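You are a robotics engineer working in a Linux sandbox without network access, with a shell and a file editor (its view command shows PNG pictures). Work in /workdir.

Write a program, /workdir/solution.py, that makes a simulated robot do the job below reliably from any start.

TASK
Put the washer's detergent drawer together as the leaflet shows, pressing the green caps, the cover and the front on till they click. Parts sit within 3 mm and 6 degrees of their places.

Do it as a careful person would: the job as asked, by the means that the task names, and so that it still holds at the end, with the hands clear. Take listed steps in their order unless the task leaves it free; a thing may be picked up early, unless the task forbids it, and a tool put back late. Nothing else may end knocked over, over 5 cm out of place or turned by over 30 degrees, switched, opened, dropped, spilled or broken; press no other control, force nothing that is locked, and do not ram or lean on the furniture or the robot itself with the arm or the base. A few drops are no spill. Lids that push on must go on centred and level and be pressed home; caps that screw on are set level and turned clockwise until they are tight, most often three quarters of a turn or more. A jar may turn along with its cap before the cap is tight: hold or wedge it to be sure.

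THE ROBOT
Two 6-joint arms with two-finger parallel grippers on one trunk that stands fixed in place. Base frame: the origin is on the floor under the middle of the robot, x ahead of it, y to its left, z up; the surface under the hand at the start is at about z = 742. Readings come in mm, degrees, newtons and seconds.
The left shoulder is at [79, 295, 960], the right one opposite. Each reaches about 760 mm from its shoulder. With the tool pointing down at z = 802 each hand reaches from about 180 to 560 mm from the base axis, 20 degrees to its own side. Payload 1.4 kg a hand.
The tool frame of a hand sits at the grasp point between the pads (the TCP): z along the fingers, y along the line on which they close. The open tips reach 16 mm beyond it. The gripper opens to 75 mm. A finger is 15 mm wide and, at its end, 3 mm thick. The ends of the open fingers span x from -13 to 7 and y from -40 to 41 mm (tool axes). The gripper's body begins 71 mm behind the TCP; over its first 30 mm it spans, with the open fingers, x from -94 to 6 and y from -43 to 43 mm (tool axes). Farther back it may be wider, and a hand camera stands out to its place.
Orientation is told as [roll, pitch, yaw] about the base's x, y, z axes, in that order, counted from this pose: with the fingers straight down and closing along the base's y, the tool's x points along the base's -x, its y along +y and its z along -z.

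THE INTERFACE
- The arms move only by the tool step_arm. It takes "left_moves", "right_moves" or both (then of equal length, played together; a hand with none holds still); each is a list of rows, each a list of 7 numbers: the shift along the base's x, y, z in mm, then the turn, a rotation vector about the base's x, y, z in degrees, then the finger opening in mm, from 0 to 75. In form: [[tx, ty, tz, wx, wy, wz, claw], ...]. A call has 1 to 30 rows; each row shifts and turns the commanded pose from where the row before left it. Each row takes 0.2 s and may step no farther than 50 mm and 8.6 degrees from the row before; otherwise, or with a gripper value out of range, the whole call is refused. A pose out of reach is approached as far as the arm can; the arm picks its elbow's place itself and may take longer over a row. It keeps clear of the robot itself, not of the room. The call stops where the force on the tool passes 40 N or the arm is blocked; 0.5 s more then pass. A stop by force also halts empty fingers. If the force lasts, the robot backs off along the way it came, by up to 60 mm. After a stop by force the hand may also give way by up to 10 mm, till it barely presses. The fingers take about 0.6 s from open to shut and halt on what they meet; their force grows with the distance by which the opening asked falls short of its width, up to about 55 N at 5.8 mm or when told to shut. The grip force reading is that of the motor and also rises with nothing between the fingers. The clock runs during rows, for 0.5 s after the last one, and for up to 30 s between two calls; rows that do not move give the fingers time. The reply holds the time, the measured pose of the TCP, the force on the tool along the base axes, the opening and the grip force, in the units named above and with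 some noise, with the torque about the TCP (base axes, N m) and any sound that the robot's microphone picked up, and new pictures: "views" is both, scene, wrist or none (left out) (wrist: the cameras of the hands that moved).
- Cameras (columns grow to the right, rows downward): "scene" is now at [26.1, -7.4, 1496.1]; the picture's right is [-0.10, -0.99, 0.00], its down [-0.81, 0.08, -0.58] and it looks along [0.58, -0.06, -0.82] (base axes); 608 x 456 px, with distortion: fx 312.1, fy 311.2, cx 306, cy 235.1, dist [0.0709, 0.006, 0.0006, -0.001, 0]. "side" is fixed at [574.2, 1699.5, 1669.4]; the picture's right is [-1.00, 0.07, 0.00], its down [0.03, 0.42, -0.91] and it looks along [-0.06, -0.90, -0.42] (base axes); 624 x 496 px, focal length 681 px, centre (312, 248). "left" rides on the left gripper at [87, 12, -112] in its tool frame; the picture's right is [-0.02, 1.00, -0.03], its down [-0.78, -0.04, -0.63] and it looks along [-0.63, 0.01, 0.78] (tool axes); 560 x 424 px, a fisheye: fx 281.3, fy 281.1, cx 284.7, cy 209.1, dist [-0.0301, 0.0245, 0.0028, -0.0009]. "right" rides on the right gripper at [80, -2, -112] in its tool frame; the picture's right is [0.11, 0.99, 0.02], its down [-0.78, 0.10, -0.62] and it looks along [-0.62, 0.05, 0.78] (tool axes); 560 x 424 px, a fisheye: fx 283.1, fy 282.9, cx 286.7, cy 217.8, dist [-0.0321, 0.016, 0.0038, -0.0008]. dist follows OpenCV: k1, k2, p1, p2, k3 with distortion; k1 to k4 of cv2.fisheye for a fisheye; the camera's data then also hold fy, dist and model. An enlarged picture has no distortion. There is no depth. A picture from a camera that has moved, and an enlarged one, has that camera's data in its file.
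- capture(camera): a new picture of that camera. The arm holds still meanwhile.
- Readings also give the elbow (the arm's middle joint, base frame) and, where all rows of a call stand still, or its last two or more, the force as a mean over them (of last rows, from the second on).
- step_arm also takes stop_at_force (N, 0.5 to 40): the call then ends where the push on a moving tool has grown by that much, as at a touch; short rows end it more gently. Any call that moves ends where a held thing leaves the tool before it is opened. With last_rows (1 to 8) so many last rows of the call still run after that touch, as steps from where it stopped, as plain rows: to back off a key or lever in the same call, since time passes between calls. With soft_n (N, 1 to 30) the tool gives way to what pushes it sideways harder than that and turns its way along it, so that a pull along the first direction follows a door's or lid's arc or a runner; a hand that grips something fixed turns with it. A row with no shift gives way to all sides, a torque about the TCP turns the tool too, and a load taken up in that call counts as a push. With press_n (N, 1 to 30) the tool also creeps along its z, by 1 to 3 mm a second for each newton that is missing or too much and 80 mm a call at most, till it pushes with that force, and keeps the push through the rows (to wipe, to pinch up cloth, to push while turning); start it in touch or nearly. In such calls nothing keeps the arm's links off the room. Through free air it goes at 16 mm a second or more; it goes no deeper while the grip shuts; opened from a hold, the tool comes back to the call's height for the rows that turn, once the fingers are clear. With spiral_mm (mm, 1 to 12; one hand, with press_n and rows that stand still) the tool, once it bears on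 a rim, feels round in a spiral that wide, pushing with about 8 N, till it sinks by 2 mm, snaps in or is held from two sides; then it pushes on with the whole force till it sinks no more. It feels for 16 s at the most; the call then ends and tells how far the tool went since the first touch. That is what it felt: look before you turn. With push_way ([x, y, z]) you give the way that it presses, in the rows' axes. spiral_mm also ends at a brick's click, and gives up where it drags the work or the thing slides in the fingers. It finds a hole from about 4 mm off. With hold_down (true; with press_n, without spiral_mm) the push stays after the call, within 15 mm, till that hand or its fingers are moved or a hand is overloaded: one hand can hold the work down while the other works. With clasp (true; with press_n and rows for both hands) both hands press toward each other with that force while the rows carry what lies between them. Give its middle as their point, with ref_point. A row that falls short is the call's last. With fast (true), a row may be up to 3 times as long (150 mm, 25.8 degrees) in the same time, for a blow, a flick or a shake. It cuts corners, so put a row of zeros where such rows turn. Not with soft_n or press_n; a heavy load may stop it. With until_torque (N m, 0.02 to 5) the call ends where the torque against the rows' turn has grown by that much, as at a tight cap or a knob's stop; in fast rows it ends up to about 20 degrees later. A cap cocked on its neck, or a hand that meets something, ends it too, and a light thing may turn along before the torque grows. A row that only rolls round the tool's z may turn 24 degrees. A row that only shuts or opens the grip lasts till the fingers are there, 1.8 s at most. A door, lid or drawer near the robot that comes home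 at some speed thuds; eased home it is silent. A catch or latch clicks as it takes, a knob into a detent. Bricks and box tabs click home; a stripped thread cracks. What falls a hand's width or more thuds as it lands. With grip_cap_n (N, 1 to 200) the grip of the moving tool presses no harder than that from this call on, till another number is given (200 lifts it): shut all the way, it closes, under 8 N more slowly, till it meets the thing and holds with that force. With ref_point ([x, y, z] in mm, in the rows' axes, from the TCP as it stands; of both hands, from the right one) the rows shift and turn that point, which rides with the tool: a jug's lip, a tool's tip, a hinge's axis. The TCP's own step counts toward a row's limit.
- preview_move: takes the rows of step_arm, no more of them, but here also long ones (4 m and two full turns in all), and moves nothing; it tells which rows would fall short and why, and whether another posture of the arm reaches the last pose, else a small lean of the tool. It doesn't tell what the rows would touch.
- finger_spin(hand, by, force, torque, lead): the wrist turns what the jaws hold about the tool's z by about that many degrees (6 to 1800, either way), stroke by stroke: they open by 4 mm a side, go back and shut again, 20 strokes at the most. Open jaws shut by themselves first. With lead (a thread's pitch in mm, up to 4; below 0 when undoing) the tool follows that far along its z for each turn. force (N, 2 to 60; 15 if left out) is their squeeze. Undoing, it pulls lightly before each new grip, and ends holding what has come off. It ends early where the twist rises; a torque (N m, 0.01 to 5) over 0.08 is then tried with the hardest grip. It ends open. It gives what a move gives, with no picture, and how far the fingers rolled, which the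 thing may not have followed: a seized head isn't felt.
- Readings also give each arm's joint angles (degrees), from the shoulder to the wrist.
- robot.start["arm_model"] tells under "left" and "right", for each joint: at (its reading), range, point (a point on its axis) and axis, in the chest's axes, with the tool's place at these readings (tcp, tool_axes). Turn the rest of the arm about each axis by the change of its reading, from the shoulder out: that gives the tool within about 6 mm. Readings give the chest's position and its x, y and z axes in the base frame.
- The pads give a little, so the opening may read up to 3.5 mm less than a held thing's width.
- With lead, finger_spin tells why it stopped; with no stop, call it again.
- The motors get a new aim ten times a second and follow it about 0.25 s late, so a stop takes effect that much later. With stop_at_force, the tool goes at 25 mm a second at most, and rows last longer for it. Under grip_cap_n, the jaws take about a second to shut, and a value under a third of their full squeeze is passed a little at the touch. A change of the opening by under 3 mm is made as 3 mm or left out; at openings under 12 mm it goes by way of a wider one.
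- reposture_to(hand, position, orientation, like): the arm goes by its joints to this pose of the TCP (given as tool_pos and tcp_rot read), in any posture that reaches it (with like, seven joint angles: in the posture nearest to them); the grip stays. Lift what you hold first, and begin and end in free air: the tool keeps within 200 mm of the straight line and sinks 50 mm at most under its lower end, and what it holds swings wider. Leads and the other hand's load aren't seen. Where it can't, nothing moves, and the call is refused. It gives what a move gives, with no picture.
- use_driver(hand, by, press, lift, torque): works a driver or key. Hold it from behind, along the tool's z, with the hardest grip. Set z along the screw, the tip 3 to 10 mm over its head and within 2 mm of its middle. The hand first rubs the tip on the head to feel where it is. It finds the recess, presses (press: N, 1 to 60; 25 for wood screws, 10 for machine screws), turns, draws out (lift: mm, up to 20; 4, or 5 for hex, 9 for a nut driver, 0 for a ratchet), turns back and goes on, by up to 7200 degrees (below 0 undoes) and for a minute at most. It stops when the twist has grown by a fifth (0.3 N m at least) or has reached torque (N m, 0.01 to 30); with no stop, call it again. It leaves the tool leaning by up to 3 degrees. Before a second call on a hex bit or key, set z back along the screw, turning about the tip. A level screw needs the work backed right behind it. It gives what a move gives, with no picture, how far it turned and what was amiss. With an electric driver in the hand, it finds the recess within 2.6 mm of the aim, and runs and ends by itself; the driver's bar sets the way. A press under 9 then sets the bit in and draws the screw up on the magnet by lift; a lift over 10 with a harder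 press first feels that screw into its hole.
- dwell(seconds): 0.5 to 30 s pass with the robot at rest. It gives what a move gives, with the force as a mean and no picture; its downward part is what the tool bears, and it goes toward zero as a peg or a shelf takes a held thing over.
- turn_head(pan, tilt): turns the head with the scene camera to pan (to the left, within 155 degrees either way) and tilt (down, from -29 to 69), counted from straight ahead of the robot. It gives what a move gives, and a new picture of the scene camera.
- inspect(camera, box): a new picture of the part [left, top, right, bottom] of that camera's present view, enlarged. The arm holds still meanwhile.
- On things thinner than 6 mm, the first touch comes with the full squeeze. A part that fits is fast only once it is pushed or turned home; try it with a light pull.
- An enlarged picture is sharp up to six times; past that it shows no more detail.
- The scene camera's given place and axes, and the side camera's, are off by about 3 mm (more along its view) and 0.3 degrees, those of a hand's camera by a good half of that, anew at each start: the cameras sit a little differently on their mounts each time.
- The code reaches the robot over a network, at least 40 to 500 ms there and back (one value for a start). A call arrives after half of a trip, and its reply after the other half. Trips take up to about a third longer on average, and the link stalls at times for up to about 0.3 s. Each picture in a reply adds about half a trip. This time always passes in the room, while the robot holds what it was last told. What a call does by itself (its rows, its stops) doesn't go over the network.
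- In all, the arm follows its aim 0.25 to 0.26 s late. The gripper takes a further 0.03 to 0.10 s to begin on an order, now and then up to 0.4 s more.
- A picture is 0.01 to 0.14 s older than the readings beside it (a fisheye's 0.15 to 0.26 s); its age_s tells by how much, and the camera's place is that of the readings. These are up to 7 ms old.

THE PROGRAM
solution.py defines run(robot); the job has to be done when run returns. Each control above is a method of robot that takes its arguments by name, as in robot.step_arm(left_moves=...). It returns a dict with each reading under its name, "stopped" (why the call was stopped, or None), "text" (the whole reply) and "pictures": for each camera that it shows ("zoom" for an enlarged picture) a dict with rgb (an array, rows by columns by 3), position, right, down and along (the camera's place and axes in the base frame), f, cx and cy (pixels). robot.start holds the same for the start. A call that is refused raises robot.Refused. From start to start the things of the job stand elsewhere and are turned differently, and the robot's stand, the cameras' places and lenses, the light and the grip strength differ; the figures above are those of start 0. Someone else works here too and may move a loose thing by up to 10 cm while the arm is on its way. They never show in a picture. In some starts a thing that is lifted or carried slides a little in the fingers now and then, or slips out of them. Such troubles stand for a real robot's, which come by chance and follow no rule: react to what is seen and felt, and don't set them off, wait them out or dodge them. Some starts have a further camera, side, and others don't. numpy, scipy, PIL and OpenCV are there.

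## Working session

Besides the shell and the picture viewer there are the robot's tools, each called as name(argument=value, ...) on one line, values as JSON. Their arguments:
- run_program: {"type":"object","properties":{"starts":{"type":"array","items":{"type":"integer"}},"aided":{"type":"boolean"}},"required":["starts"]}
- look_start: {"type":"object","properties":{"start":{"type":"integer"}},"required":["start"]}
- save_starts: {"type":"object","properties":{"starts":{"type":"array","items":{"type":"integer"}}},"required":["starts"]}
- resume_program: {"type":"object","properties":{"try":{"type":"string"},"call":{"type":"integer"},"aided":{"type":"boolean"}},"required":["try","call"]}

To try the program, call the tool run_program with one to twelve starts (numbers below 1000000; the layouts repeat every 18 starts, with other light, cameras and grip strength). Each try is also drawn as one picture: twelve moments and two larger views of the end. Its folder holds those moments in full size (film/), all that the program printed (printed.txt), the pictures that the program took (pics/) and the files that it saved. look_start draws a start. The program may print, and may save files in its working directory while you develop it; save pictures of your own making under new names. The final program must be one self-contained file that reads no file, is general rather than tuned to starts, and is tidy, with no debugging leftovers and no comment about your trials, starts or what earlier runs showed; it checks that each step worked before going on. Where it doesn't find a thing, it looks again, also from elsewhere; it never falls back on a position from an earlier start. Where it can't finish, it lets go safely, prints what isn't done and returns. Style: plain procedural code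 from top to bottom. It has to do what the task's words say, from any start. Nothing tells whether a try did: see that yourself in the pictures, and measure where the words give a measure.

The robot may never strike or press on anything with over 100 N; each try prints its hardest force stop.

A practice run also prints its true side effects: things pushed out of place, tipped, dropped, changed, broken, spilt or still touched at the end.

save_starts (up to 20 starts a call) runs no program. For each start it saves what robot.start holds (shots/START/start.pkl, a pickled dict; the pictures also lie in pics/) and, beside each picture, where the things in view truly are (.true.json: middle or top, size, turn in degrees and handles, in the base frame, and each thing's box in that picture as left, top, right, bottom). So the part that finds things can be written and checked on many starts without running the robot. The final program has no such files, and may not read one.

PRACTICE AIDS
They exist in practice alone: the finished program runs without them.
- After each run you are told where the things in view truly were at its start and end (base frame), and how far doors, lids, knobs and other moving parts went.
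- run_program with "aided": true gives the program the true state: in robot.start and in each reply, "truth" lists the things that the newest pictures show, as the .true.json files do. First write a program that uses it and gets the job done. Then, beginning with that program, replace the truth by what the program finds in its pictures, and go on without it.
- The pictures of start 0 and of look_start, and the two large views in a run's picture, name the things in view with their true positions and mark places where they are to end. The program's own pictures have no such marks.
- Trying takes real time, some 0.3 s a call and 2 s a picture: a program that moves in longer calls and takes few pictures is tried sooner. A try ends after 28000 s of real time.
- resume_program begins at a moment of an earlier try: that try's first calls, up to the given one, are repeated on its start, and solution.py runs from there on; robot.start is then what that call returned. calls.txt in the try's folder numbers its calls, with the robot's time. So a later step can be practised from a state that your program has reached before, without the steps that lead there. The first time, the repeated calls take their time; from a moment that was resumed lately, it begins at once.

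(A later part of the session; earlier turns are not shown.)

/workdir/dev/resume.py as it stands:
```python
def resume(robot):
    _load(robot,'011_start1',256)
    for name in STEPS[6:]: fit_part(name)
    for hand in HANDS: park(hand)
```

```bash
cd /workdir && cat src/d_arm.py src/e_look.py
```

```text
# ---------------------------------------------------------------- the arms
# Joint angles here are: swing, shoulder (from upright), elbow (from straight), wrist pitch,
# wrist side tilt and roll. "Motor" poses are as the robot reads them, all others are true poses.

JOINTS_FROM = np.array([-120, -60, 20, -70, -85, -116.5])
JOINTS_TO = np.array([120, 115, 158, 100, 85, 116.5])


def motor_pose(reply, hand):
    turn = Rotation.from_euler("xyz", reply[hand + "_tcp_rot"], degrees=True).as_matrix()
    return pose(reply[hand + "_tool_pos"], turn @ DOWN)


def new_arm(start, hand):
    model = start["arm_model"][hand]
    point, axis = np.array(model["point"]), np.array(model["axis"])
    wrist = point[5] + axis[5] * (axis[5] @ (point[4] - point[5]))
    return SimpleNamespace(base=np.r_[point[0, :2], point[1, 2]] + start["chest position"],
                           offset=size(point[1, :2] - point[0, :2]),
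                           links=(size(point[3] - point[1]), size(point[4] - point[3]), size(wrist - point[4])),
                           tool=np.array(model["tool_axes"]) @ (model["tcp"] - wrist),
                           aim=motor_pose(start, hand), read=motor_pose(start, hand),
                           claw=75, opening=start[hand + "_opening"], holds=None,
                           lag=np.zeros(6), sightings=[], weights=None)


def joint_angles(hand, T):
    """The joint angles for a tool pose; beyond reach, those of the stretched arm."""
    arm = S.arms[hand]
    upper, fore, last = arm.links
    wrist = T[:3, 3] - T[:3, :3] @ arm.tool - arm.base
    swing = np.arctan2(wrist[1], wrist[0])
    R = rot([0, 0, -np.degrees(swing)]) @ T[:3, :3]
    pitch = np.arctan2(R[0, 2], R[2, 2]) % (2 * np.pi)
    out = np.hypot(wrist[0], wrist[1]) - arm.offset - last * np.sin(pitch)
    up = wrist[2] - last * np.cos(pitch)
    elbow = np.arccos(np.clip((out ** 2 + up ** 2 - upper ** 2 - fore ** 2) / (2 * upper * fore), -1, 1))
    shoulder = np.arctan2(out, up) - np.arctan2(fore * np.sin(elbow), upper + fore * np.cos(elbow))
    return np.degrees([swing, shoulder, elbow, pitch - shoulder - elbow,
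                       -np.arcsin(np.clip(R[1, 2], -1, 1)), np.arctan2(R[1, 0], R[1, 1])])


def joint_room(q):
    """How far the nearest joint is from the end of its range."""
    return min(np.min((q - JOINTS_FROM) * [1, 1, 1.4, 1, 1, 1]), np.min(JOINTS_TO - q))


def chain(hand, q):
    """The tool's pose at these joint angles, and how it changes with each of them."""
    arm = S.arms[hand]
    links = [arm.base, (arm.offset, 0, 0), *[(0, 0, length) for length in arm.links], (0, 0, 0)]
    T, axes, points = np.eye(4), [], []
    for link, axis, angle in zip(links, np.eye(3)[[2, 1, 1, 1, 0, 2]], q):
        T = T @ pose(link, rot(axis * angle))
        axes.append(T[:3, :3] @ axis)
        points.append(T[:3, 3])
    T = T @ pose(arm.tool)
    return T, np.r_[np.radians(np.cross(axes, T[:3, 3] - points)).T, np.transpose(axes)]


def reachable(hand, T):
    """A motor pose near T that the arm can take: if need be, the tool leans outward."""
    for _ in range(30):
        q = joint_angles(hand, T)
        if q[2] > JOINTS_FROM[2] and q[3] < JOINTS_TO[3]:
            break
        T = nudge(T, np.r_[0, 0, 0, rot([0, 0, q[0]]) @ (0, -1, 0)])
    return T if joint_room(q) > 0 else chain(hand, np.clip(q, JOINTS_FROM, JOINTS_TO))[0]


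def posture(hand, T):
    """What the error of a motor pose depends on: fixed offsets, and sag and play in the joints."""
    q = joint_angles(hand, T)
    J = chain(hand, q)[1]
    fixed = np.hstack([J * [1.2, 1.2, 1.5, 2, 2, 2], np.sqrt(spread(5, 0.4)),
                       np.kron(np.eye(2), T[:3, :3]) @ np.sqrt(spread(2, 0.7))])
    return SimpleNamespace(q=q, fixed=fixed, sag=J * 0.4, play=J @ J.T * 0.15 ** 2 + spread(0.3, 0.05))


def likeness(a, b):
    return a.fixed @ b.fixed.T + a.sag @ b.sag.T * np.exp(-0.5 * np.sum((a.q - b.q) ** 2) / 60 ** 2)


def learn_error(hand, true, doubt):
    """Note where a hand was seen to be. Its reading's error is learnt as a Gaussian process."""
    arm = S.arms[hand]
    new = posture(hand, arm.read)
    new.error, new.noise = diff(true, arm.read), new.play + doubt
    arm.sightings = [old for old in arm.sightings if size(old.q - new.q) > 4][-40:] + [new]
    arm.weights = np.linalg.inv(np.block([[likeness(a, b) + (a.noise if a is b else 0) for b in arm.sightings]
                                          for a in arm.sightings]))


def reading_error(hand, T):
    """The expected error of a motor pose, and its covariance."""
    arm, here = S.arms[hand], posture(hand, T)
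    doubt = likeness(here, here) + here.play
    if not arm.sightings:
        return np.zeros(6), doubt
    shared = np.hstack([likeness(here, old) for old in arm.sightings])
    doubt = doubt - shared @ arm.weights @ shared.T
    last = arm.sightings[-1]
    shared[:, -6:] += last.noise * np.exp(-0.5 * np.sum((here.q - last.q) ** 2) / 25 ** 2)
    return shared @ arm.weights @ np.concatenate([old.error for old in arm.sightings]), (doubt + doubt.T) / 2


def for_motors(hand, T):
    """The motor pose at which the tool truly is at T."""
    return nudge(T, -reading_error(hand, nudge(T, -reading_error(hand, T)[0]))[0])


def where(name):
    """The world pose of a part, a hand or a camera."""
    if name == "world":
        return np.eye(4)
    parent, relative = S.frames[name]
    return where(parent) @ relative


def attach(name, parent):
    S.frames[name] = parent, inv(where(parent)) @ where(name)


def take_readings(reply):
    for hand, arm in S.arms.items():
        arm.read, arm.opening = motor_pose(reply, hand), reply[hand + "_opening"]
        S.frames[hand] = "world", nudge(arm.read, reading_error(hand, arm.read)[0])
    S.clicks += any(sound in reply["text"] for sound in ("click", "snap"))


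def line(start, goal, pace):
    """Poses from start to goal, at most pace mm and 8 degrees apart."""
    change = diff(goal, start)
    count = int(max(size(change[:3]) / pace, size(change[3:]) / 8)) + 1
    return [nudge(start, change * (k + 1) / count) for k in range(count)]


def drive(hand, aims, pace=45, still=1, may_stop=False, **options):
    """Send a hand through these motor poses, and let it stand for some rows."""
    arm = S.arms[hand]
    path = [arm.aim]
    for aim in aims:
        path += line(path[-1], reachable(hand, aim), pace)
    path += path[-1:] * still
    for first in range(0, len(path) - 1, 30):
        steps = list(zip(path[first:first + 30], path[first + 1:]))
        reply = S.robot.step_arm(**{hand + "_moves": [[*diff(b, a).tolist(), float(arm.claw)] for a, b in steps]}, **options)
        take_readings(reply)
        arm.aim = steps[-1][1]
        if reply["stopped"] or "out of reach" in reply["text"]:
            arm.aim = nudge(arm.read, arm.lag * [1, 1, 0, 1, 1, 1])
        if reply["stopped"]:
            if not may_stop:
                raise Setback(f"the {hand} hand was {reply['stopped']}")
            break
    return reply


def shift(hand, goal, pace=8, learn=0.0, **options):
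    """A short straight move that allows for the arm's lag behind its aim, and may learn that lag."""
    arm = S.arms[hand]
    reply = drive(hand, [nudge(for_motors(hand, goal), arm.lag)], pace, **options)
    arm.lag = arm.lag + np.asarray(learn) * (np.clip(diff(arm.aim, arm.read), -12, 12) - arm.lag)
    return reply


def ease(hand, goal, heights):
    """Come down on the goal in small steps, so that the aim is mended on the way."""
    for height in heights:
        shift(hand, raised(goal, height), learn=0.6)


def swing_path(hand, start, goal):
    """Poses from start to goal along even joint motion that doesn't dip below the straight line."""
    q0, q1 = joint_angles(hand, start), joint_angles(hand, goal)
    count = int(max(np.abs(q1 - q0).max() / 6, size(diff(goal, start)[:3]) / 28)) + 2
    path = []
    for share in (1 - np.cos(np.linspace(0, np.pi, count + 1)[1:-1])) / 2:
        T = chain(hand, q0 + share * (q1 - q0))[0]
        path.append(raised(T, max(0, start[2, 3] + share * (goal[2, 3] - start[2, 3]) - T[2, 3])))
    return path + [goal]


def load_cloud(hand):
    """Points of a hand and of what it holds, in the tool frame."""
    arm = S.arms[hand]
    clouds = [hand_model(round(arm.opening)).cloud]
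    if arm.holds:
        clouds.append(apply(S.frames[arm.holds][1], PARTS[arm.holds].model.cloud * S.scale))
    return np.vstack(clouds)


def arm_cloud(hand, T):
    """World points of a hand at T, of its load and of its forearm."""
    arm, q = S.arms[hand], joint_angles(hand, T)
    elbow = turned(q[0], arm.base) @ pose((arm.offset, 0, 0), rot([0, q[1], 0])) @ pose((0, 0, arm.links[0]), rot([0, q[2], 0]))
    forearm = lathe(0, 0, [(55, z) for z in np.linspace(0, arm.links[1] + 40, 8)], 8)
    return np.vstack([apply(T, load_cloud(hand)[::2]), apply(elbow, forearm)])


def gap_between(points, others):
    return cKDTree(others).query(points)[0].min()


def aloft(hand, T, height):
    """T, raised until the hand and its load are at least this high above the table."""
    return raised(T, max(0, S.table + height - apply(T, load_cloud(hand))[:, 2].min()))


def travel(hand, goal, height=90, give_way=True):
    """Rise to this height above the table, swing over, and come down on the goal."""
    arm, other = S.arms[hand], OTHER[hand]
    up, over, down = (reachable(hand, for_motors(hand, T))
                      for T in (aloft(hand, where(hand), height), aloft(hand, goal, height), goal))
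    way = swing_path(hand, up, over)
    swept = np.vstack([arm_cloud(hand, T) for T in way[::2] + [over, down]])
    if give_way and gap_between(swept, arm_cloud(other, S.arms[other].read)) < 30:
        park(other, False)
    drive(hand, line(arm.aim, up, 12) + way + line(over, down, 12))
    arm.lag = np.clip(diff(arm.aim, arm.read), -4, 4) / 2
    arm.aim = nudge(arm.read, 2 * arm.lag)
    if size(diff(down, arm.read)) > 25:
        raise Setback(f"the {hand} hand did not arrive")


def set_claw(hand, opening, **options):
    S.arms[hand].claw = min(75, opening)
    return drive(hand, [], still=4, **options)


def park(hand, give_way=True):
    """Take a hand to its own side, out of the scene camera's view of the work."""
    base = S.arms[hand].base
    side = np.sign(base[1])
    rest = turned(60 * side, base + [90, 220 * side, -10]) @ pose(axes=DOWN)
    if size(diff(rest, S.arms[hand].read)) > 30:
        travel(hand, nudge(rest, reading_error(hand, rest)[0]), 130, give_way)


# ---------------------------------------------------------------- looking

SEEN = 0.5  # the share of a part's edges that must be found in a hand camera's picture
FOUND = 0.66  # and in the scene camera's


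def zoom(camera, points, margin=10):
    """An enlarged picture that shows these world points with a margin in mm."""
    lens = S.lenses[camera]
    local = apply(inv(where(camera + " camera")), points)
    uv = pixels(lens, local[local[:, 2] > 10])
    frame = np.array(lens["rgb"].shape[1::-1])
    half = np.ptp(uv, axis=0) / 2 + margin * lens["f"] / np.median(np.linalg.norm(local, axis=1))
    shape = frame / frame[0] if camera == "scene" else np.ones(2)
    half = np.clip(np.max(half / shape), frame[0] / 12, 170) * shape
    middle = np.clip((uv.min(0) + uv.max(0)) / 2, half, frame - half)
    reply = S.robot.inspect(camera=camera, box=[int(v) for v in np.r_[middle - half, middle + half]])
    return dict(reply["pictures"]["zoom"])


def corners_of(name, T=None):
    return apply(where(name) if T is None else T, PARTS[name].model.corners * S.scale)


def middle_of(name, T=None):
    return apply(where(name) if T is None else T, PARTS[name].model.bounds.mean(0) * S.scale)


def known_parts():
    return [name for name in PARTS if name in S.frames]


def body_in(camera, name):
    M = inv(where(camera + " camera")) @ where(name)
    if name in HANDS:
        return hand_model(round(S.arms[name].opening), name != camera), M, 1.0
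    return PARTS[name].model, M, S.scale


def blockers(camera, name):
    """The other bodies that may hide some of this one from the camera."""
    def cone(body):
        middle = apply(body[1], body[0].bounds.mean(0) * body[2])
        ratio = size(np.ptp(body[0].bounds, axis=0)) / 2 / size(middle)
        return unit(middle), np.arcsin(ratio) if ratio < 1 else np.pi

    axis, angle = cone(body_in(camera, name))
    bodies = [body_in(camera, other) for other in (*HANDS, *known_parts()) if other != name]
    return [body for body in bodies if np.arccos(min(1, cone(body)[0] @ axis)) < angle + cone(body)[1]]


def usual_doubt(name):
    """How far a frame may have strayed against its parent since it was last seen."""
    parent = S.frames[name][0]
    if name in HANDS:
        return 2 * reading_error(name, S.arms[name].read)[1]
    if name not in PARTS:
        return spread(0.02, 0.005)
    if parent in HANDS:
        return spread((2.5, 1, 2.5), (2.5, 4, 1.5))
    if parent == "world":
        return spread((1.5, 1.5, 0.7), (0.3, 0.3, 1))
    return spread((0.5, 0.5, 1), 0.7)


def relation(nodes, a, b):
    """How b's pose in a's frame, and the scale, change with the world poses of the nodes."""
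    J = np.zeros((7, 6 * len(nodes) + 1))
    J[6, -1] = b not in HANDS or a == "world"
    back = where(a)[:3, :3].T
    for name, sign in ((a, -1), (b, 1)):
        if name != "world":
            k = 6 * nodes.index(name)
            J[:6, k:k + 6] = sign * np.kron(np.eye(2), back)
            if name == a:
                J[:3, k + 3:k + 6] = back @ np.radians(np.cross(np.eye(3), where(b)[:3, 3] - where(a)[:3, 3]))
    return J


def adjust(nodes, ties):
    """Move the nodes to agree best with all ties, and give their covariance.

    A tie is (a, b, pose of b in a, scale, H, g): normal equations for a change from that pose."""
    for _ in range(3):
        normal, pull = 0, 0
        for a, b, relative, scale, H, g in ties:
            J = relation(nodes, a, b)
            change = np.r_[diff(inv(where(a)) @ where(b), relative), 100 * (S.scale - scale) * J[6, -1]]
            normal, pull = normal + J.T @ H @ J, pull + J.T @ (g - H @ change)
        step = np.linalg.solve(normal, pull)
        moved = {name: nudge(where(name), step[6 * k:6 * k + 6]) for k, name in enumerate(nodes)}
        for name in nodes:
            parent = S.frames[name][0]
            S.frames[name] = parent, inv(moved.get(parent, np.eye(4))) @ moved[name]
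        S.scale += step[-1] / 100
    return np.linalg.inv(normal)


def with_growth(doubt, percent=0.001):
    full = np.diag(np.full(7, float(percent) ** 2))
    full[:6, :6] = doubt
    return full


def register(pictures, names, doubts=None, growth=0.001):
    """Fit the named bodies in all pictures at once, and update them and the hands.

    Gives for each the best share of its edges that a picture showed."""
    nodes = []
    for name in [camera + " camera" for camera in pictures] + list(names):
        while name != "world" and name not in nodes:
            nodes.append(name)
            name = S.frames[name][0]
    priors = []
    for name in nodes:
        doubt = with_growth(doubts[name] if name in (doubts or {}) else usual_doubt(name), growth * len(nodes) ** 0.5)
        priors.append((S.frames[name][0], name, S.frames[name][1], S.scale, np.linalg.inv(doubt), np.zeros(7)))
    ties, shares = {}, {}

    def tie(camera, name, body, width):
        scan = scan_edges(pictures[camera], body, blockers(camera, name), 6)
        if scan:
            H, g, shares[camera, name] = match(scan, np.zeros(7), width)
            ties[camera, name] = camera + " camera", name, body[1], body[2], H, g

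    covariance = adjust(nodes, priors)
    for _, name, camera in product(range(len(pictures)), names, pictures):
        if (camera, name) not in ties:
            J = relation(nodes, camera + " camera", name)
            doubt = J @ covariance @ J.T + with_growth(spread(0.7, 0.4))
            found, body = fit(pictures[camera], body_in(camera, name), doubt, blockers(camera, name),
                              int(np.clip(np.trace(doubt[:3, :3]) ** 0.5, 2, 12)))
            if found > SEEN:
                tie(camera, name, body, 1)
                covariance = adjust(nodes, priors + list(ties.values()))
    for width in (1.5, 1, 1):
        for camera, name in list(ties):
            tie(camera, name, body_in(camera, name), width)
        covariance = adjust(nodes, priors + list(ties.values()))
    for hand in {camera for camera, name in ties if camera in HANDS and name in PARTS and S.frames[name][0] != camera}:
        k = 6 * nodes.index(hand)
        learn_error(hand, where(hand), covariance[k:k + 6, k:k + 6])
    return {name: max(shares.get((camera, name), 0) for camera in pictures) for name in names}


def resting(name, axes, floor):
    """A part with these axes, its middle over the origin and its lowest point at this height."""
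    T = pose(axes=axes)
    return pose((*-middle_of(name, T)[:2], floor - corners_of(name, T)[:, 2].min())) @ T


def fit_in_scene(picture, name, T, doubt, growth=0.001):
    """Fit a part near a world pose in a picture of the scene camera: (share found, pose, scale)."""
    eye = where("scene camera")
    back = np.kron(np.eye(2), eye[:3, :3].T)
    others = [body_in("scene", other) for other in known_parts()
              if other != name and size(middle_of(other) - middle_of(name, T)) < 150]
    found, (_, M, scale) = fit(picture, (PARTS[name].model, inv(eye) @ T, S.scale),
                               with_growth(back @ doubt @ back.T, growth), others)
    return found, eye @ M, scale


def confirm(name, T, doubt, growth=0.001):
    """Look closely with the scene camera for a part near T; note its pose if it is there."""
    picture = zoom("scene", corners_of(name, T), 20)
    fits = [fit_in_scene(picture, name, T @ turned(turn), doubt, growth) for turn in (0, 0, *PARTS[name].twins)]
    found, T, scale = max(fits, key=lambda result: result[0])
    if found > FOUND:
        S.frames[name], S.scale = ("world", T), scale
    return found > FOUND


def survey_pictures():
    """Overlapping enlarged pictures of all the table that the hands can reach."""
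    return {y: zoom("scene", box((220, 720), (y - 230, y + 230), [S.table + 20]), 0) for y in (0, 360, -360)}


def search(name, pictures, rise=2.0, growth=0.001):
    """Seek a part all over the table."""
    spec = PARTS[name]
    step = min(12, 700 / size(np.ptp(spec.model.bounds, axis=0)))
    yaws = [0] if spec.turns is ROUND else np.arange(0, 360 / len(spec.turns), step)
    stances = [resting(name, rot([0, 0, yaw]), S.table + 2) for yaw in yaws]
    doubt = spread((rise + 2, rise + 2, rise), (0.3, 0.3, 4))
    taken = [middle_of(other) for other in known_parts() if other not in (name, "shell")]
    fits = []
    for y, picture in pictures.items():
        for T in sweep(picture, name, stances, product(range(230, 740, 60), range(y - 150, y + 151, 60))):
            if all(size(middle_of(name, T) - middle) > 12 for middle in taken):
                fits.append(fit_in_scene(picture, name, T, doubt, growth))
    fits.sort(key=lambda result: -result[0])
    return any(confirm(name, T, doubt, growth) for found, T, _ in fits[:3] if found > 0.55)


def locate(name, rise=2.0, growth=0.001):
    """Find a loose part with the scene camera: where it was last, or else anywhere."""
    for hand in HANDS:
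        park(hand)
    if name in S.frames and confirm(name, where(name), spread((rise + 2, rise + 2, rise), (0.3, 0.3, 3)), growth):
        return
    S.frames.pop(name, None)
    if not search(name, survey_pictures(), rise, growth):
        raise Setback(f"the {name} was not found")


def free_table(without):
    """A function that tells how far points (x, y) lie from anything that isn't bare table."""
    picture = zoom("scene", box((170, 620), (-350, 350), [S.table]), 0)
    xs, ys = np.arange(170, 620, 2), np.arange(-350, 350, 2)
    eye = inv(where("scene camera"))
    grid = pixels(picture, apply(eye, box(xs, ys, [S.table]))).reshape(len(xs), len(ys), 2).astype(np.float32)
    colour = cv2.GaussianBlur(features(picture), (0, 0), 1)
    top = cv2.remap(colour, grid, None, cv2.INTER_LINEAR)
    unlike = top - np.median(top[30:130], (0, 1))
    edge = np.hypot(*(np.linalg.norm(g, axis=2) for g in np.gradient(top, axis=(0, 1))))
    taken = (np.linalg.norm(unlike * [0.4, 1, 1], axis=2) > 0.17) | (edge > 0.07)
    ignored = np.zeros(colour.shape[:2], np.uint8)
    cv2.fillConvexPoly(ignored, cv2.convexHull(pixels(picture, apply(eye, corners_of(without))).astype(np.int32)), 1)
    taken &= cv2.dilate(cv2.remap(ignored, grid, None, cv2.INTER_NEAREST), np.ones((11, 11))) == 0
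    taken[[0, -1]] = taken[:, [0, -1]] = True
    room = 2 * cv2.distanceTransform((~taken).astype(np.uint8), cv2.DIST_L2, 5)

    def room_at(points):
        cells = np.clip((np.atleast_2d(points)[:, :2] - [xs[0], ys[0]]) / 2, 0, np.array(room.shape) - 1).astype(int)
        return room[cells[:, 0], cells[:, 1]].min()

    return room_at
```

```bash
cd /workdir && cat src/f_plan.py src/g_job.py dev/tail.py
```

```text
# ---------------------------------------------------------------- planning

def clearance(points, without=None):
    """How far these world points stay from the table and from the parts that stand on it."""
    room = points[:, 2].min() - S.table
    for name in known_parts():
        model = PARTS[name].model
        if name != without and S.frames[name][0] not in HANDS:
            local = apply(inv(where(name)), points) / S.scale
            local = local[np.all((local > model.bounds[0] - 15) & (local < model.bounds[1] + 15), 1)]
            room = min(room, distance_to(model, local).min() if len(local) else 15)
    return room


def grips(name):
    """The ways to grip a part, each with the pose of the pads' middle in the part's frame."""
    for (middle, axis, width, slant), flip, lean in product(PARTS[name].holds, (0, 180), range(-56, 57, 7)):
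        axes = rot([0, 0, flip + 90 * (axis == 0)]) @ DOWN @ rot([0, lean, 0])
        yield SimpleNamespace(pads=pose(np.multiply(middle, S.scale), axes), width=width * S.scale,
                              slant=slant, lean=abs(lean))


def station(hand, name, grip, T, picking):
    """The best way to have a gripped part at T: its cost, the part's turn, the tool's pose in the
    part's frame, and how far the fingers can open there. None if there is no way."""
    ways = []
    for turn, slant in product(PARTS[name].turns, range(-grip.slant, grip.slant + 1, 2) if picking else [0]):
        tool = turned(turn) @ grip.pads @ pose(axes=rot([slant, 0, 0])) @ pose((0, 0, -10))
        if (T @ tool)[2, 2] > -0.45 or joint_room(joint_angles(hand, T @ tool)) < -10:
            continue
        motors = for_motors(hand, T @ tool)
        q = joint_angles(hand, motors)
        room = min(joint_room(q), joint_room(joint_angles(hand, raised(motors, 50))) + 6)
        if room > 3:
            ways.append((abs(slant) + 0.3 * grip.lean + 0.02 * abs(q[5]) + max(0, 18 - room) ** 2 / 6, turn, slant, tool))
    best = None
    for cost, turn, slant, tool in sorted(ways, key=lambda way: way[0]):
        for gap, penalty in ((20, 0), (14, 3), (8, 8), (5, 16)) if picking else ((10, 0), (7, 2), (4, 6)):
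            if best and cost + penalty >= best.cost:
                break
            opening = min(75, round(grip.width + gap))
            cloud = apply(T @ tool, hand_model(opening).cloud)
            room = min(clearance(np.vstack([cloud + (0, 0, z) for z in (0, 12, 30)]), name),
                       distance_to(PARTS[name].model, apply(inv(T), cloud) / S.scale).min() * 4)
            total = cost + penalty + max(0, 6 - room) ** 2
            if room > 0.5 and not (best and total >= best.cost):
                best = SimpleNamespace(cost=total, turn=turn, slant=slant, tool=tool, opening=opening)
    return best


def plan_carry(name, start, end):
    """The best hand and grip to take a part from one pose to another, or None."""
    best = None
    for grip, hand in product(sorted(grips(name), key=lambda grip: grip.lean), HANDS):
        if best and best.cost < 1.2 * grip.lean:
            break
        pick = station(hand, name, grip, start, True)
        put = pick and station(hand, name, grip, end, False)
        if put:
            across = max(0, -np.sign(S.arms[hand].base[1]) * start[1, 3]) / 10
            cost = pick.cost + put.cost + 0.6 * grip.lean + across
            if not best or cost < best.cost:
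                best = SimpleNamespace(cost=cost, hand=hand, grip=grip, pick=pick, put=put, end=end)
    return best


def seat_of(name, shell=None):
    """The world pose that a part is to have, on the shell as it stands or as given."""
    spec = PARTS[name]
    if shell is None:
        under = where(spec.on)
    else:
        under = shell if spec.on == "shell" else seat_of(spec.on, shell)
    return under @ pose(np.multiply(spec.seat, S.scale))


def plan_bench():
    """Where to set the shell so that both arms can work on it, and how to take it there."""
    room_at = free_table("shell")
    outline = PARTS["shell"].model.cloud * S.scale
    plans = []
    for yaw in (45, 225, 30, 210, 60, 240):
        spots = []
        for x, y in product(range(300, 431, 10), range(-90, 91, 15)):
            T = turned(yaw, (x, y, S.table))
            room = room_at(np.vstack([apply(T, outline), corners_of("front", seat_of("front", T))]))
            spots.append((np.hypot(x - 345, y) / 5 + max(0, 30 - room) ** 2 / 6 + abs(yaw % 180 - 45) / 2, T))
        cost, T = min(spots, key=lambda spot: spot[0])
        if plans and cost > min(plan.cost for plan in plans):
            continue
        plan = plan_carry("shell", where("shell"), T)
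        if plan:
            later = [plan_carry(name, where(name), seat_of(name, T)) for name in ("cover", "front")]
            plan.cost = cost + plan.cost / 3 + sum(each.cost if each else 150 for each in later)
            plans.append(plan)
    if not plans:
        raise Setback("the shell is out of reach")
    return min(plans, key=lambda plan: plan.cost)


def plan_restage(name):
    """A place on the bare table from which the part can be taken to its seat, and the way there."""
    room_at = free_table(name)
    plans = []
    for side in (1, -1):
        spots = box(range(260, 461, 20), range(120 * side, 321 * side, 20 * side), [S.table])
        spot = min(spots, key=lambda p: size(p[:2] - (340, 230 * side)) + 5 * max(0, 90 - room_at(p)))
        for yaw in range(0, 360 // len(PARTS[name].turns), 30):
            T = turned(yaw, spot)
            plan = room_at(corners_of(name, T)) > 8 and plan_carry(name, where(name), T)
            onward = plan and plan_carry(name, T, seat_of(name))
            if onward:
                plan.cost = plan.cost / 3 + onward.cost + size(spot - where(name)[:3, 3]) / 30
                plans.append(plan)
    return min(plans, key=lambda plan: plan.cost, default=None)


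def plan_watch(hand, name, T, tool):
    """A pose from which this hand's camera sees a part at T while the other hand is at tool."""
    target, mount = middle_of(name, T), S.frames[hand + " camera"][1]
    other = OTHER[hand]
    other_sight = unit(target - (tool @ S.frames[other + " camera"][1])[:3, 3])
    busy = np.vstack([arm_cloud(other, raised(tool, height)) for height in (0, 50, 100)])
    cloud = hand_model(75).cloud[::4]
    options = []
    for yaw, lean, aside, distance in product(range(0, 360, 15), (15, 28, 40, 52), (-0.5, 0, 0.5), (250, 300, 360)):
        axes = rot([0, 0, yaw]) @ rot([0, -lean, 0]) @ DOWN
        sight = axes @ unit(np.array([-0.3, aside, 1]))
        post = pose(target - distance * sight - axes @ mount[:3, 3], axes)
        if joint_room(joint_angles(hand, post)) > 8 and apply(post, cloud)[:, 2].min() > S.table + 85:
            across = size(np.cross(sight, other_sight))
            options.append((across - distance / 600 - abs(sight[2] + 0.58), post))
    best = -np.inf, None
    for merit, post in sorted(options, key=lambda option: -option[0]):
        if merit + 1.5 < best[0]:
            break
        points = arm_cloud(hand, post)
        if gap_between(points, busy) < 45 or np.any((points[:, 0] < 120) & (np.abs(points[:, 1]) < 200)):
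            continue
        back = inv(post @ mount)
        body = PARTS[name].model, back @ T, S.scale
        others = [(hand_model(75, False), back @ post, 1.0), (hand_model(round(S.arms[other].opening)), back @ tool, 1.0)]
        shown, whole = (len(visible_edges(S.lenses[hand], body, hiding, 200)[0]) for hiding in (others, ()))
        best = max(best, (merit + 1.5 * shown / max(whole, 1), post), key=lambda option: option[0])
    return best[1]


# ---------------------------------------------------------------- the steps

def look(hands, names, doubts=None, growth=0.001, margin=10):
    """Measure these parts or fingers with the cameras of these hands; all of them must show."""
    pictures = {}
    for hand in hands:
        points = [apply(where(name), box((-38, 7), (-46, 46), (-22, 16))) if name in HANDS else corners_of(name)
                  for name in names]
        pictures[hand] = zoom(hand, np.vstack(points), margin)
    shares = register(pictures, names, doubts, growth)
    for name in names:
        if shares[name] < SEEN:
            raise Setback(f"the {name} is not where it was expected")


def watch(hand, name, T, tool):
    """Bring the other hand to watch this one at work, if it can. Gives the hands that see the work."""
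    post = plan_watch(OTHER[hand], name, T, tool)
    if post is None:
        return [hand]
    S.arms[OTHER[hand]].claw = 75
    travel(OTHER[hand], post)
    return [OTHER[hand], hand]


def calibrate():
    """Find how the cameras sit on the hands, the parts' size and the table's height."""
    for hand in HANDS:
        look([hand], [hand], {hand + " camera": spread(3.5, 0.2)})
    locate("shell", 8, 1.5)
    hand = HANDS[int(where("shell")[1, 3] < 0)]
    outward = unit(middle_of("shell")[:2] - S.arms[hand].base[:2])
    over = turned(np.degrees(np.arctan2(outward[1], outward[0])), middle_of("shell") + (*(-70 * outward), 90))
    over = over @ pose(axes=rot([0, -18, 0]) @ DOWN)
    travel(hand, over)
    look([hand], ["shell"], margin=40)
    hands = watch(hand, "shell", raised(where("shell"), 45), over)
    look(hands[:1], ["shell"], margin=50)
    look(hands, ["shell", hand], {hand: spread(6, 1) for hand in HANDS}, 2)
    locate("shell", 10)
    S.table = where("shell")[2, 3]
    for arm in S.arms.values():
        arm.sightings = []


def survey():
    """Find all the loose parts."""
    for hand in HANDS:
        park(hand)
    pictures = survey_pictures()
    missing = [name for name in STEPS if name not in S.frames and not search(name, pictures)]
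    if missing:
        raise Setback("not found: " + ", ".join(missing))


def pick(name, plan):
    """Grip a part and lift it a little."""
    hand, arm = plan.hand, S.arms[plan.hand]
    arm.claw = 75
    travel(hand, aloft(hand, where(name) @ plan.pick.tool, 90))
    look([hand], [name], margin=35)
    arm.claw = max(plan.pick.opening, 40)
    ease(hand, where(name) @ plan.pick.tool, [34])
    look([hand], [name])
    arm.claw = plan.pick.opening
    ease(hand, where(name) @ plan.pick.tool, (29, 22, 10, 3, 0))
    if abs(plan.pick.slant) > 4:  # Draw it out of its holder with a light pinch, so as not to lever the tray.
        set_claw(hand, 0, grip_cap_n=9)
        shift(hand, raised(where(hand), 20), 4)
    set_claw(hand, 0, grip_cap_n=45)
    if not -4.5 < arm.opening - plan.grip.width < 3 or arm.opening < 0.5:
        raise Setback(f"the fingers missed the {name}")
    arm.holds = name
    S.frames[name] = hand, pose((0, 0, 10)) @ inv(plan.grip.pads)
    shift(hand, raised(where(hand), 25), 5)
    look([hand], [name], {name: spread((3, 1, 3), (3, 5, 2))})


def release(hand, opening):
    arm = S.arms[hand]
    name, arm.holds = arm.holds, None
    attach(name, "world")
    set_claw(hand, opening, grip_cap_n=200)
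    arm.lag = arm.lag * [1, 1, 0, 1, 1, 1]
    shift(hand, raised(where(hand), 35), 6)


def lower(hand, goal, force=7):
    """Go down toward the goal until the load pushes with this force. Gives the height still missing."""
    shift(hand, raised(goal, -5 - 2 * force), 4, may_stop=True, stop_at_force=force)
    return where(hand)[2, 3] - goal[2, 3]


def set_down(name, plan, height=90):
    """Stand the held part on the table."""
    hand = plan.hand
    goal = plan.end @ turned(plan.put.turn) @ inv(S.frames[name][1])
    travel(hand, raised(goal, 20), height)
    lower(hand, goal, 5)
    release(hand, plan.grip.width + 16)
    locate(name, 4)


def move_shell():
    plan = plan_bench()
    pick("shell", plan)
    set_down("shell", plan, 30)


def thread(hand, mouth):
    """Ease the held part into the mouth of its seat. If it lands on the rim, slide it in."""
    for height in (8, 5, 2.5, 1.5, 1):
        ease(hand, mouth, [height])
        if height < 3 and size(diff(where(hand), mouth)[:2]) < 0.9:
            break
    _log('ENTER', diff(where(hand), mouth))
    for k in range(9):
        aside = rot([0, 0, 144 * k]) @ (1.2 * (k > 3), 0, -6.5)
        shift(hand, pose(aside) @ mouth, 2, learn=(0.8, 0.8, 0, 0.5, 0.5, 0.5))
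        _log('ENTERED', diff(where(hand), mouth))
        if diff(where(hand), mouth)[2] < -3.5:
            return True
    return False


def insert(name, plan):
    """Bring the held part over its place, line it up by sight, and push it home."""
    hand, spec = plan.hand, PARTS[name]
    names = list(dict.fromkeys(["shell", spec.on, name]))

    def seat():
        return seat_of(name) @ turned(plan.put.turn)

    def goal():
        return seat() @ inv(S.frames[name][1])

    entry = spec.entry * S.scale
    travel(hand, aloft(hand, goal(), 80))
    hands = watch(hand, name, raised(seat(), entry), goal())
    look(hands, names, margin=20)
    for _ in range(4):
        ease(hand, goal(), [entry + 13])
        look(hands, names)
        if thread(hand, raised(goal(), entry)):
            break
        S.arms[hand].lag = np.zeros(6)
    else:
        raise Setback(f"the {name} does not go in")
    clicks = S.clicks
    left = lower(hand, goal())
    for force in (16, 26, 33):
        if S.clicks == clicks if spec.clicks else left > 2.5:
            left = lower(hand, goal(), force)
    release(hand, plan.put.opening)
    look(hands, names, {name: spread((1, 1, 4), 1)})
    attach(name, spec.on)


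def fit_part(name):
    plan = plan_carry(name, where(name), seat_of(name))
    if not plan:
        locate(name)
        plan = plan_restage(name)
        pick(name, plan)
        set_down(name, plan)
        plan = plan_carry(name, where(name), seat_of(name))
    pick(name, plan)
    insert(name, plan)


def begin(robot):
    start = robot.start
    vars(S).update(robot=robot, rng=np.random.default_rng(0), frames={}, scale=0.975, table=742.0, clicks=0,
                   arms={hand: new_arm(start, hand) for hand in HANDS}, lenses=dict(start["pictures"]))
    for hand in HANDS:
        S.frames[hand + " camera"] = hand, inv(S.arms[hand].read) @ camera_pose(S.lenses[hand])
    reply = robot.turn_head(pan=0, tilt=55)
    S.lenses["scene"] = reply["pictures"]["scene"]
    S.frames["scene camera"] = "world", camera_pose(S.lenses["scene"])
    take_readings(reply)


def run(robot):
    begin(robot)
    calibrate()
    survey()
    move_shell()
    for name in STEPS:
        fit_part(name)
    for hand in HANDS:
        park(hand)


# ================= DEV TAIL =================
import os as _os, time as _time, pickle as _pickle, json as _json, traceback as _tb, functools as _ft
np.set_printoptions(precision=1, suppress=True, linewidth=220, floatmode='fixed')
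_D = SimpleNamespace(n=0, log=None, rec=[], depth=0, t=0, k=0, truth={}, dir='.', t0=_time.time())
_TN = {'detergent drawer shell': 'shell', 'liquid gate': 'gate', 'powder sieve': 'sieve', 'cup cover': 'cover', 'drawer front': 'front'}
def _log(*a):
    print(f"[{_D.n:3d} {_D.t:5.0f}s]" + ' ' * _D.depth, *a, file=_D.log, flush=True)
def _p6(T): return np.r_[T[:3, 3], Rotation.from_matrix(T[:3, :3]).as_euler('xyz', degrees=True)]
class _Proxy:
    def __init__(s, r): s.r = r; s.start = r.start; s.Refused = r.Refused; s.f = open(_D.dir + '/replies.pkl', 'wb'); s.dump('start', {}, r.start)
    def dump(s, name, k, rep):
        r = dict(rep); r['pictures'] = {c: {**{a: b for a, b in p.items() if a != 'features'}, 'rgb': cv2.imencode('.png', np.asarray(p['rgb']))[1]} for c, p in rep.get('pictures', {}).items()}
        _pickle.dump((name, k, r), s.f); s.f.flush()
    def __getattr__(s, name):
        def call(**k):
            rep = getattr(s.r, name)(**k); _D.n += 1; _D.t = rep.get('t', _D.t); s.dump(name, k, rep)
            if rep.get('truth'): _D.truth = rep['truth']
            if name == 'step_arm':
                h = 'left' if 'left_moves' in k else 'right'
                extra = [l for l in rep['text'].splitlines() if not l.startswith(('t:', 'left_', 'right_', 'chest', 'head', 'left joints', 'right joints'))]
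                opt = {a: b for a, b in k.items() if 'moves' not in a}
                rows = np.array(k[h + '_moves'])
                _log('  .', h[0], len(rows), rows[:, :3].sum(0), 'at', np.array(rep[h + '_tool_pos']), 'F', np.array(rep[h + '_wrist_force']), 'o', rep[h + '_opening'], rep[h + '_finger_force'], opt or '', ('!! ' + ' | '.join(extra)) if extra else '')
            return rep
        return call
def _draw(pic, bodies):
    im = np.asarray(pic['rgb']).copy(); im = cv2.resize(im, None, fx=1.5, fy=1.5, interpolation=cv2.INTER_CUBIC)
    for (b, o), col in zip(bodies, [(255, 0, 255), (255, 255, 0), (0, 255, 255), (255, 0, 0), (0, 255, 0)] * 3):
        e, p, _ = visible_edges(pic, b, o)
        if len(p):
            for u, v in pixels(pic, p) * 1.5 - 0.5: cv2.circle(im, (int(u * 16), int(v * 16)), 14, col, -1, cv2.LINE_AA, 4)
    return im
def _save(tag, ims):
    _D.k += 1; h = max(i.shape[0] for i in ims)
    f = f'{_D.dir}/o{_D.n:03d}_{tag.replace(" ", "")}.jpg'
    cv2.imwrite(f, np.hstack([np.pad(i, ((0, h - i.shape[0]), (0, 0), (0, 0))) for i in ims])[..., ::-1], [1, 88]); return _os.path.basename(f)
def _wrap(name, after=None, before=None):
    if name not in globals(): return
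    f = globals()[name]
    @_ft.wraps(f)
    def g(*a, **k):
        t = _time.process_time()
        if before: before(*a, **k)
        if not after: _log('>', name, *[x for x in a if isinstance(x, (str, int, float))])
        _D.depth += 1
        try: r = f(*a, **k)
        except Setback as e:
            if not getattr(e, 'told', 0): _log('SETBACK', name, e); e.told = 1
            raise
        finally: _D.depth -= 1
        if after: after(r, f'({_time.process_time() - t:.1f}s)', *a, **k)
        return r
    globals()[name] = g
def _before_reg(pictures, names, *a, **k): _D.was = {n: where(n) for n in S.frames}; _D.rel = {n: S.frames[n][1] for n in S.frames}
def _after_reg(r, dt, pictures, names, *a, **k):
    f = _save(names[-1], [_draw(p, [(body_in(c, n), blockers(c, n)) for n in names]) for c, p in pictures.items()])
    _log('REG', list(pictures), {n: round(float(v), 2) for n, v in r.items()}, f'scale {S.scale:.4f}', f, dt)
    for n in dict.fromkeys([*pictures, *names]):
        if n in HANDS: _log('     ', n, 'moved', diff(where(n), _D.was[n]), 'err', diff(where(n), S.arms[n].read), *(['mount', diff(S.frames[n + ' camera'][1], _D.rel[n + ' camera'])] if n in names else []))
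        elif n in PARTS:
            s = ['     ', n, _p6(where(n)), 'moved', diff(S.frames[n][1], _D.rel[n])]
            if n != 'shell' and PARTS[n].on in S.frames and size(diff(where(n), seat_of(n))[:2]) < 30: s += ['VS SEAT', _p6(inv(seat_of(n)) @ where(n))]
            _log(*s)
def _after_fis(r, dt, picture, name, *a, **k): _D.fits.append((r, picture))
def _before_conf(*a, **k): _D.pre = [round(float(f[0][0]), 2) for f in _D.fits]; _D.fits = []
def _after_conf(r, dt, name, *a, **k):
    (found, T, sc), pic = max(_D.fits, key=lambda f: f[0][0])
    f = _save(name, [_draw(pic, [((PARTS[name].model, inv(where('scene camera')) @ T, sc), ())])])
    _log('CONFIRM', name, r, sorted(_D.pre)[::-1][:5], [round(float(f[0][0]), 2) for f in _D.fits], _p6(T), f'{sc:.3f}', f, dt); _D.fits = []
_D.fits = []
def _show(plan):
    return plan and f"{plan.hand} cost {plan.cost:.0f} lean {plan.grip.lean} w {plan.grip.width:.0f} pick {plan.pick.cost:.0f}/{plan.pick.opening} put {plan.put.cost:.0f}/{plan.put.opening} end {_p6(plan.end)}"
def _checkpoint(*a, **k):
    st = {k: v for k, v in vars(S).items() if k != 'robot'}
    _pickle.dump(st, open(f'{_D.dir}/state{_D.n}.pkl', 'wb'))
_wrap('register', _after_reg, _before_reg); _wrap('fit_in_scene', _after_fis); _wrap('confirm', _after_conf, _before_conf)
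for _n in ('plan_bench', 'plan_restage'): _wrap(_n, lambda r, dt, *a, _n=_n, **k: _log(_n, _show(r), dt))
_wrap('plan_watch', lambda r, dt, h, *a, **k: _log('plan_watch', None if r is None else (r[:3, 3], joint_angles(h, r)), dt))
_wrap('lower', lambda r, dt, *a, **k: _log('lower ->', r))
_wrap('search', lambda r, dt, n, *a, **k: _log('search', n, r, dt))
_wrap('pick', None, lambda n, plan, *a, **k: _log('PLAN', _show(plan)))
for _n in ('calibrate', 'locate', 'set_down', 'insert', 'release', 'press', 'let_go', 'check_seat', 'push_home'): _wrap(_n)
for _n in ('survey', 'move_shell', 'fit_part'): _wrap(_n, None, _checkpoint)
_run = run
def run(robot):
    _D.log = open(_D.dir + '/log.txt', 'w')
    robot = _Proxy(robot)
    try:
        if robot.start.get('t', 1) > 0.5:
            cfg = {}; exec(open('/workdir/dev/resume.py').read(), globals())
            resume(robot)
        else: _run(robot)
    except BaseException as e:
        _log(_tb.format_exc()); print(_tb.format_exc()[-700:])
    _log(f'END cpu {_time.process_time():.0f}s wall {_time.time() - _D.t0:.0f}s'); print(f'calls {_D.n} cpu {_time.process_time():.0f}s wall {_time.time() - _D.t0:.0f}s')
def _load(robot, folder, n):
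    vars(S).update(_pickle.load(open(f'/workdir/runs/{folder}/state{n}.pkl', 'rb')), robot=robot); _D.n = n
```

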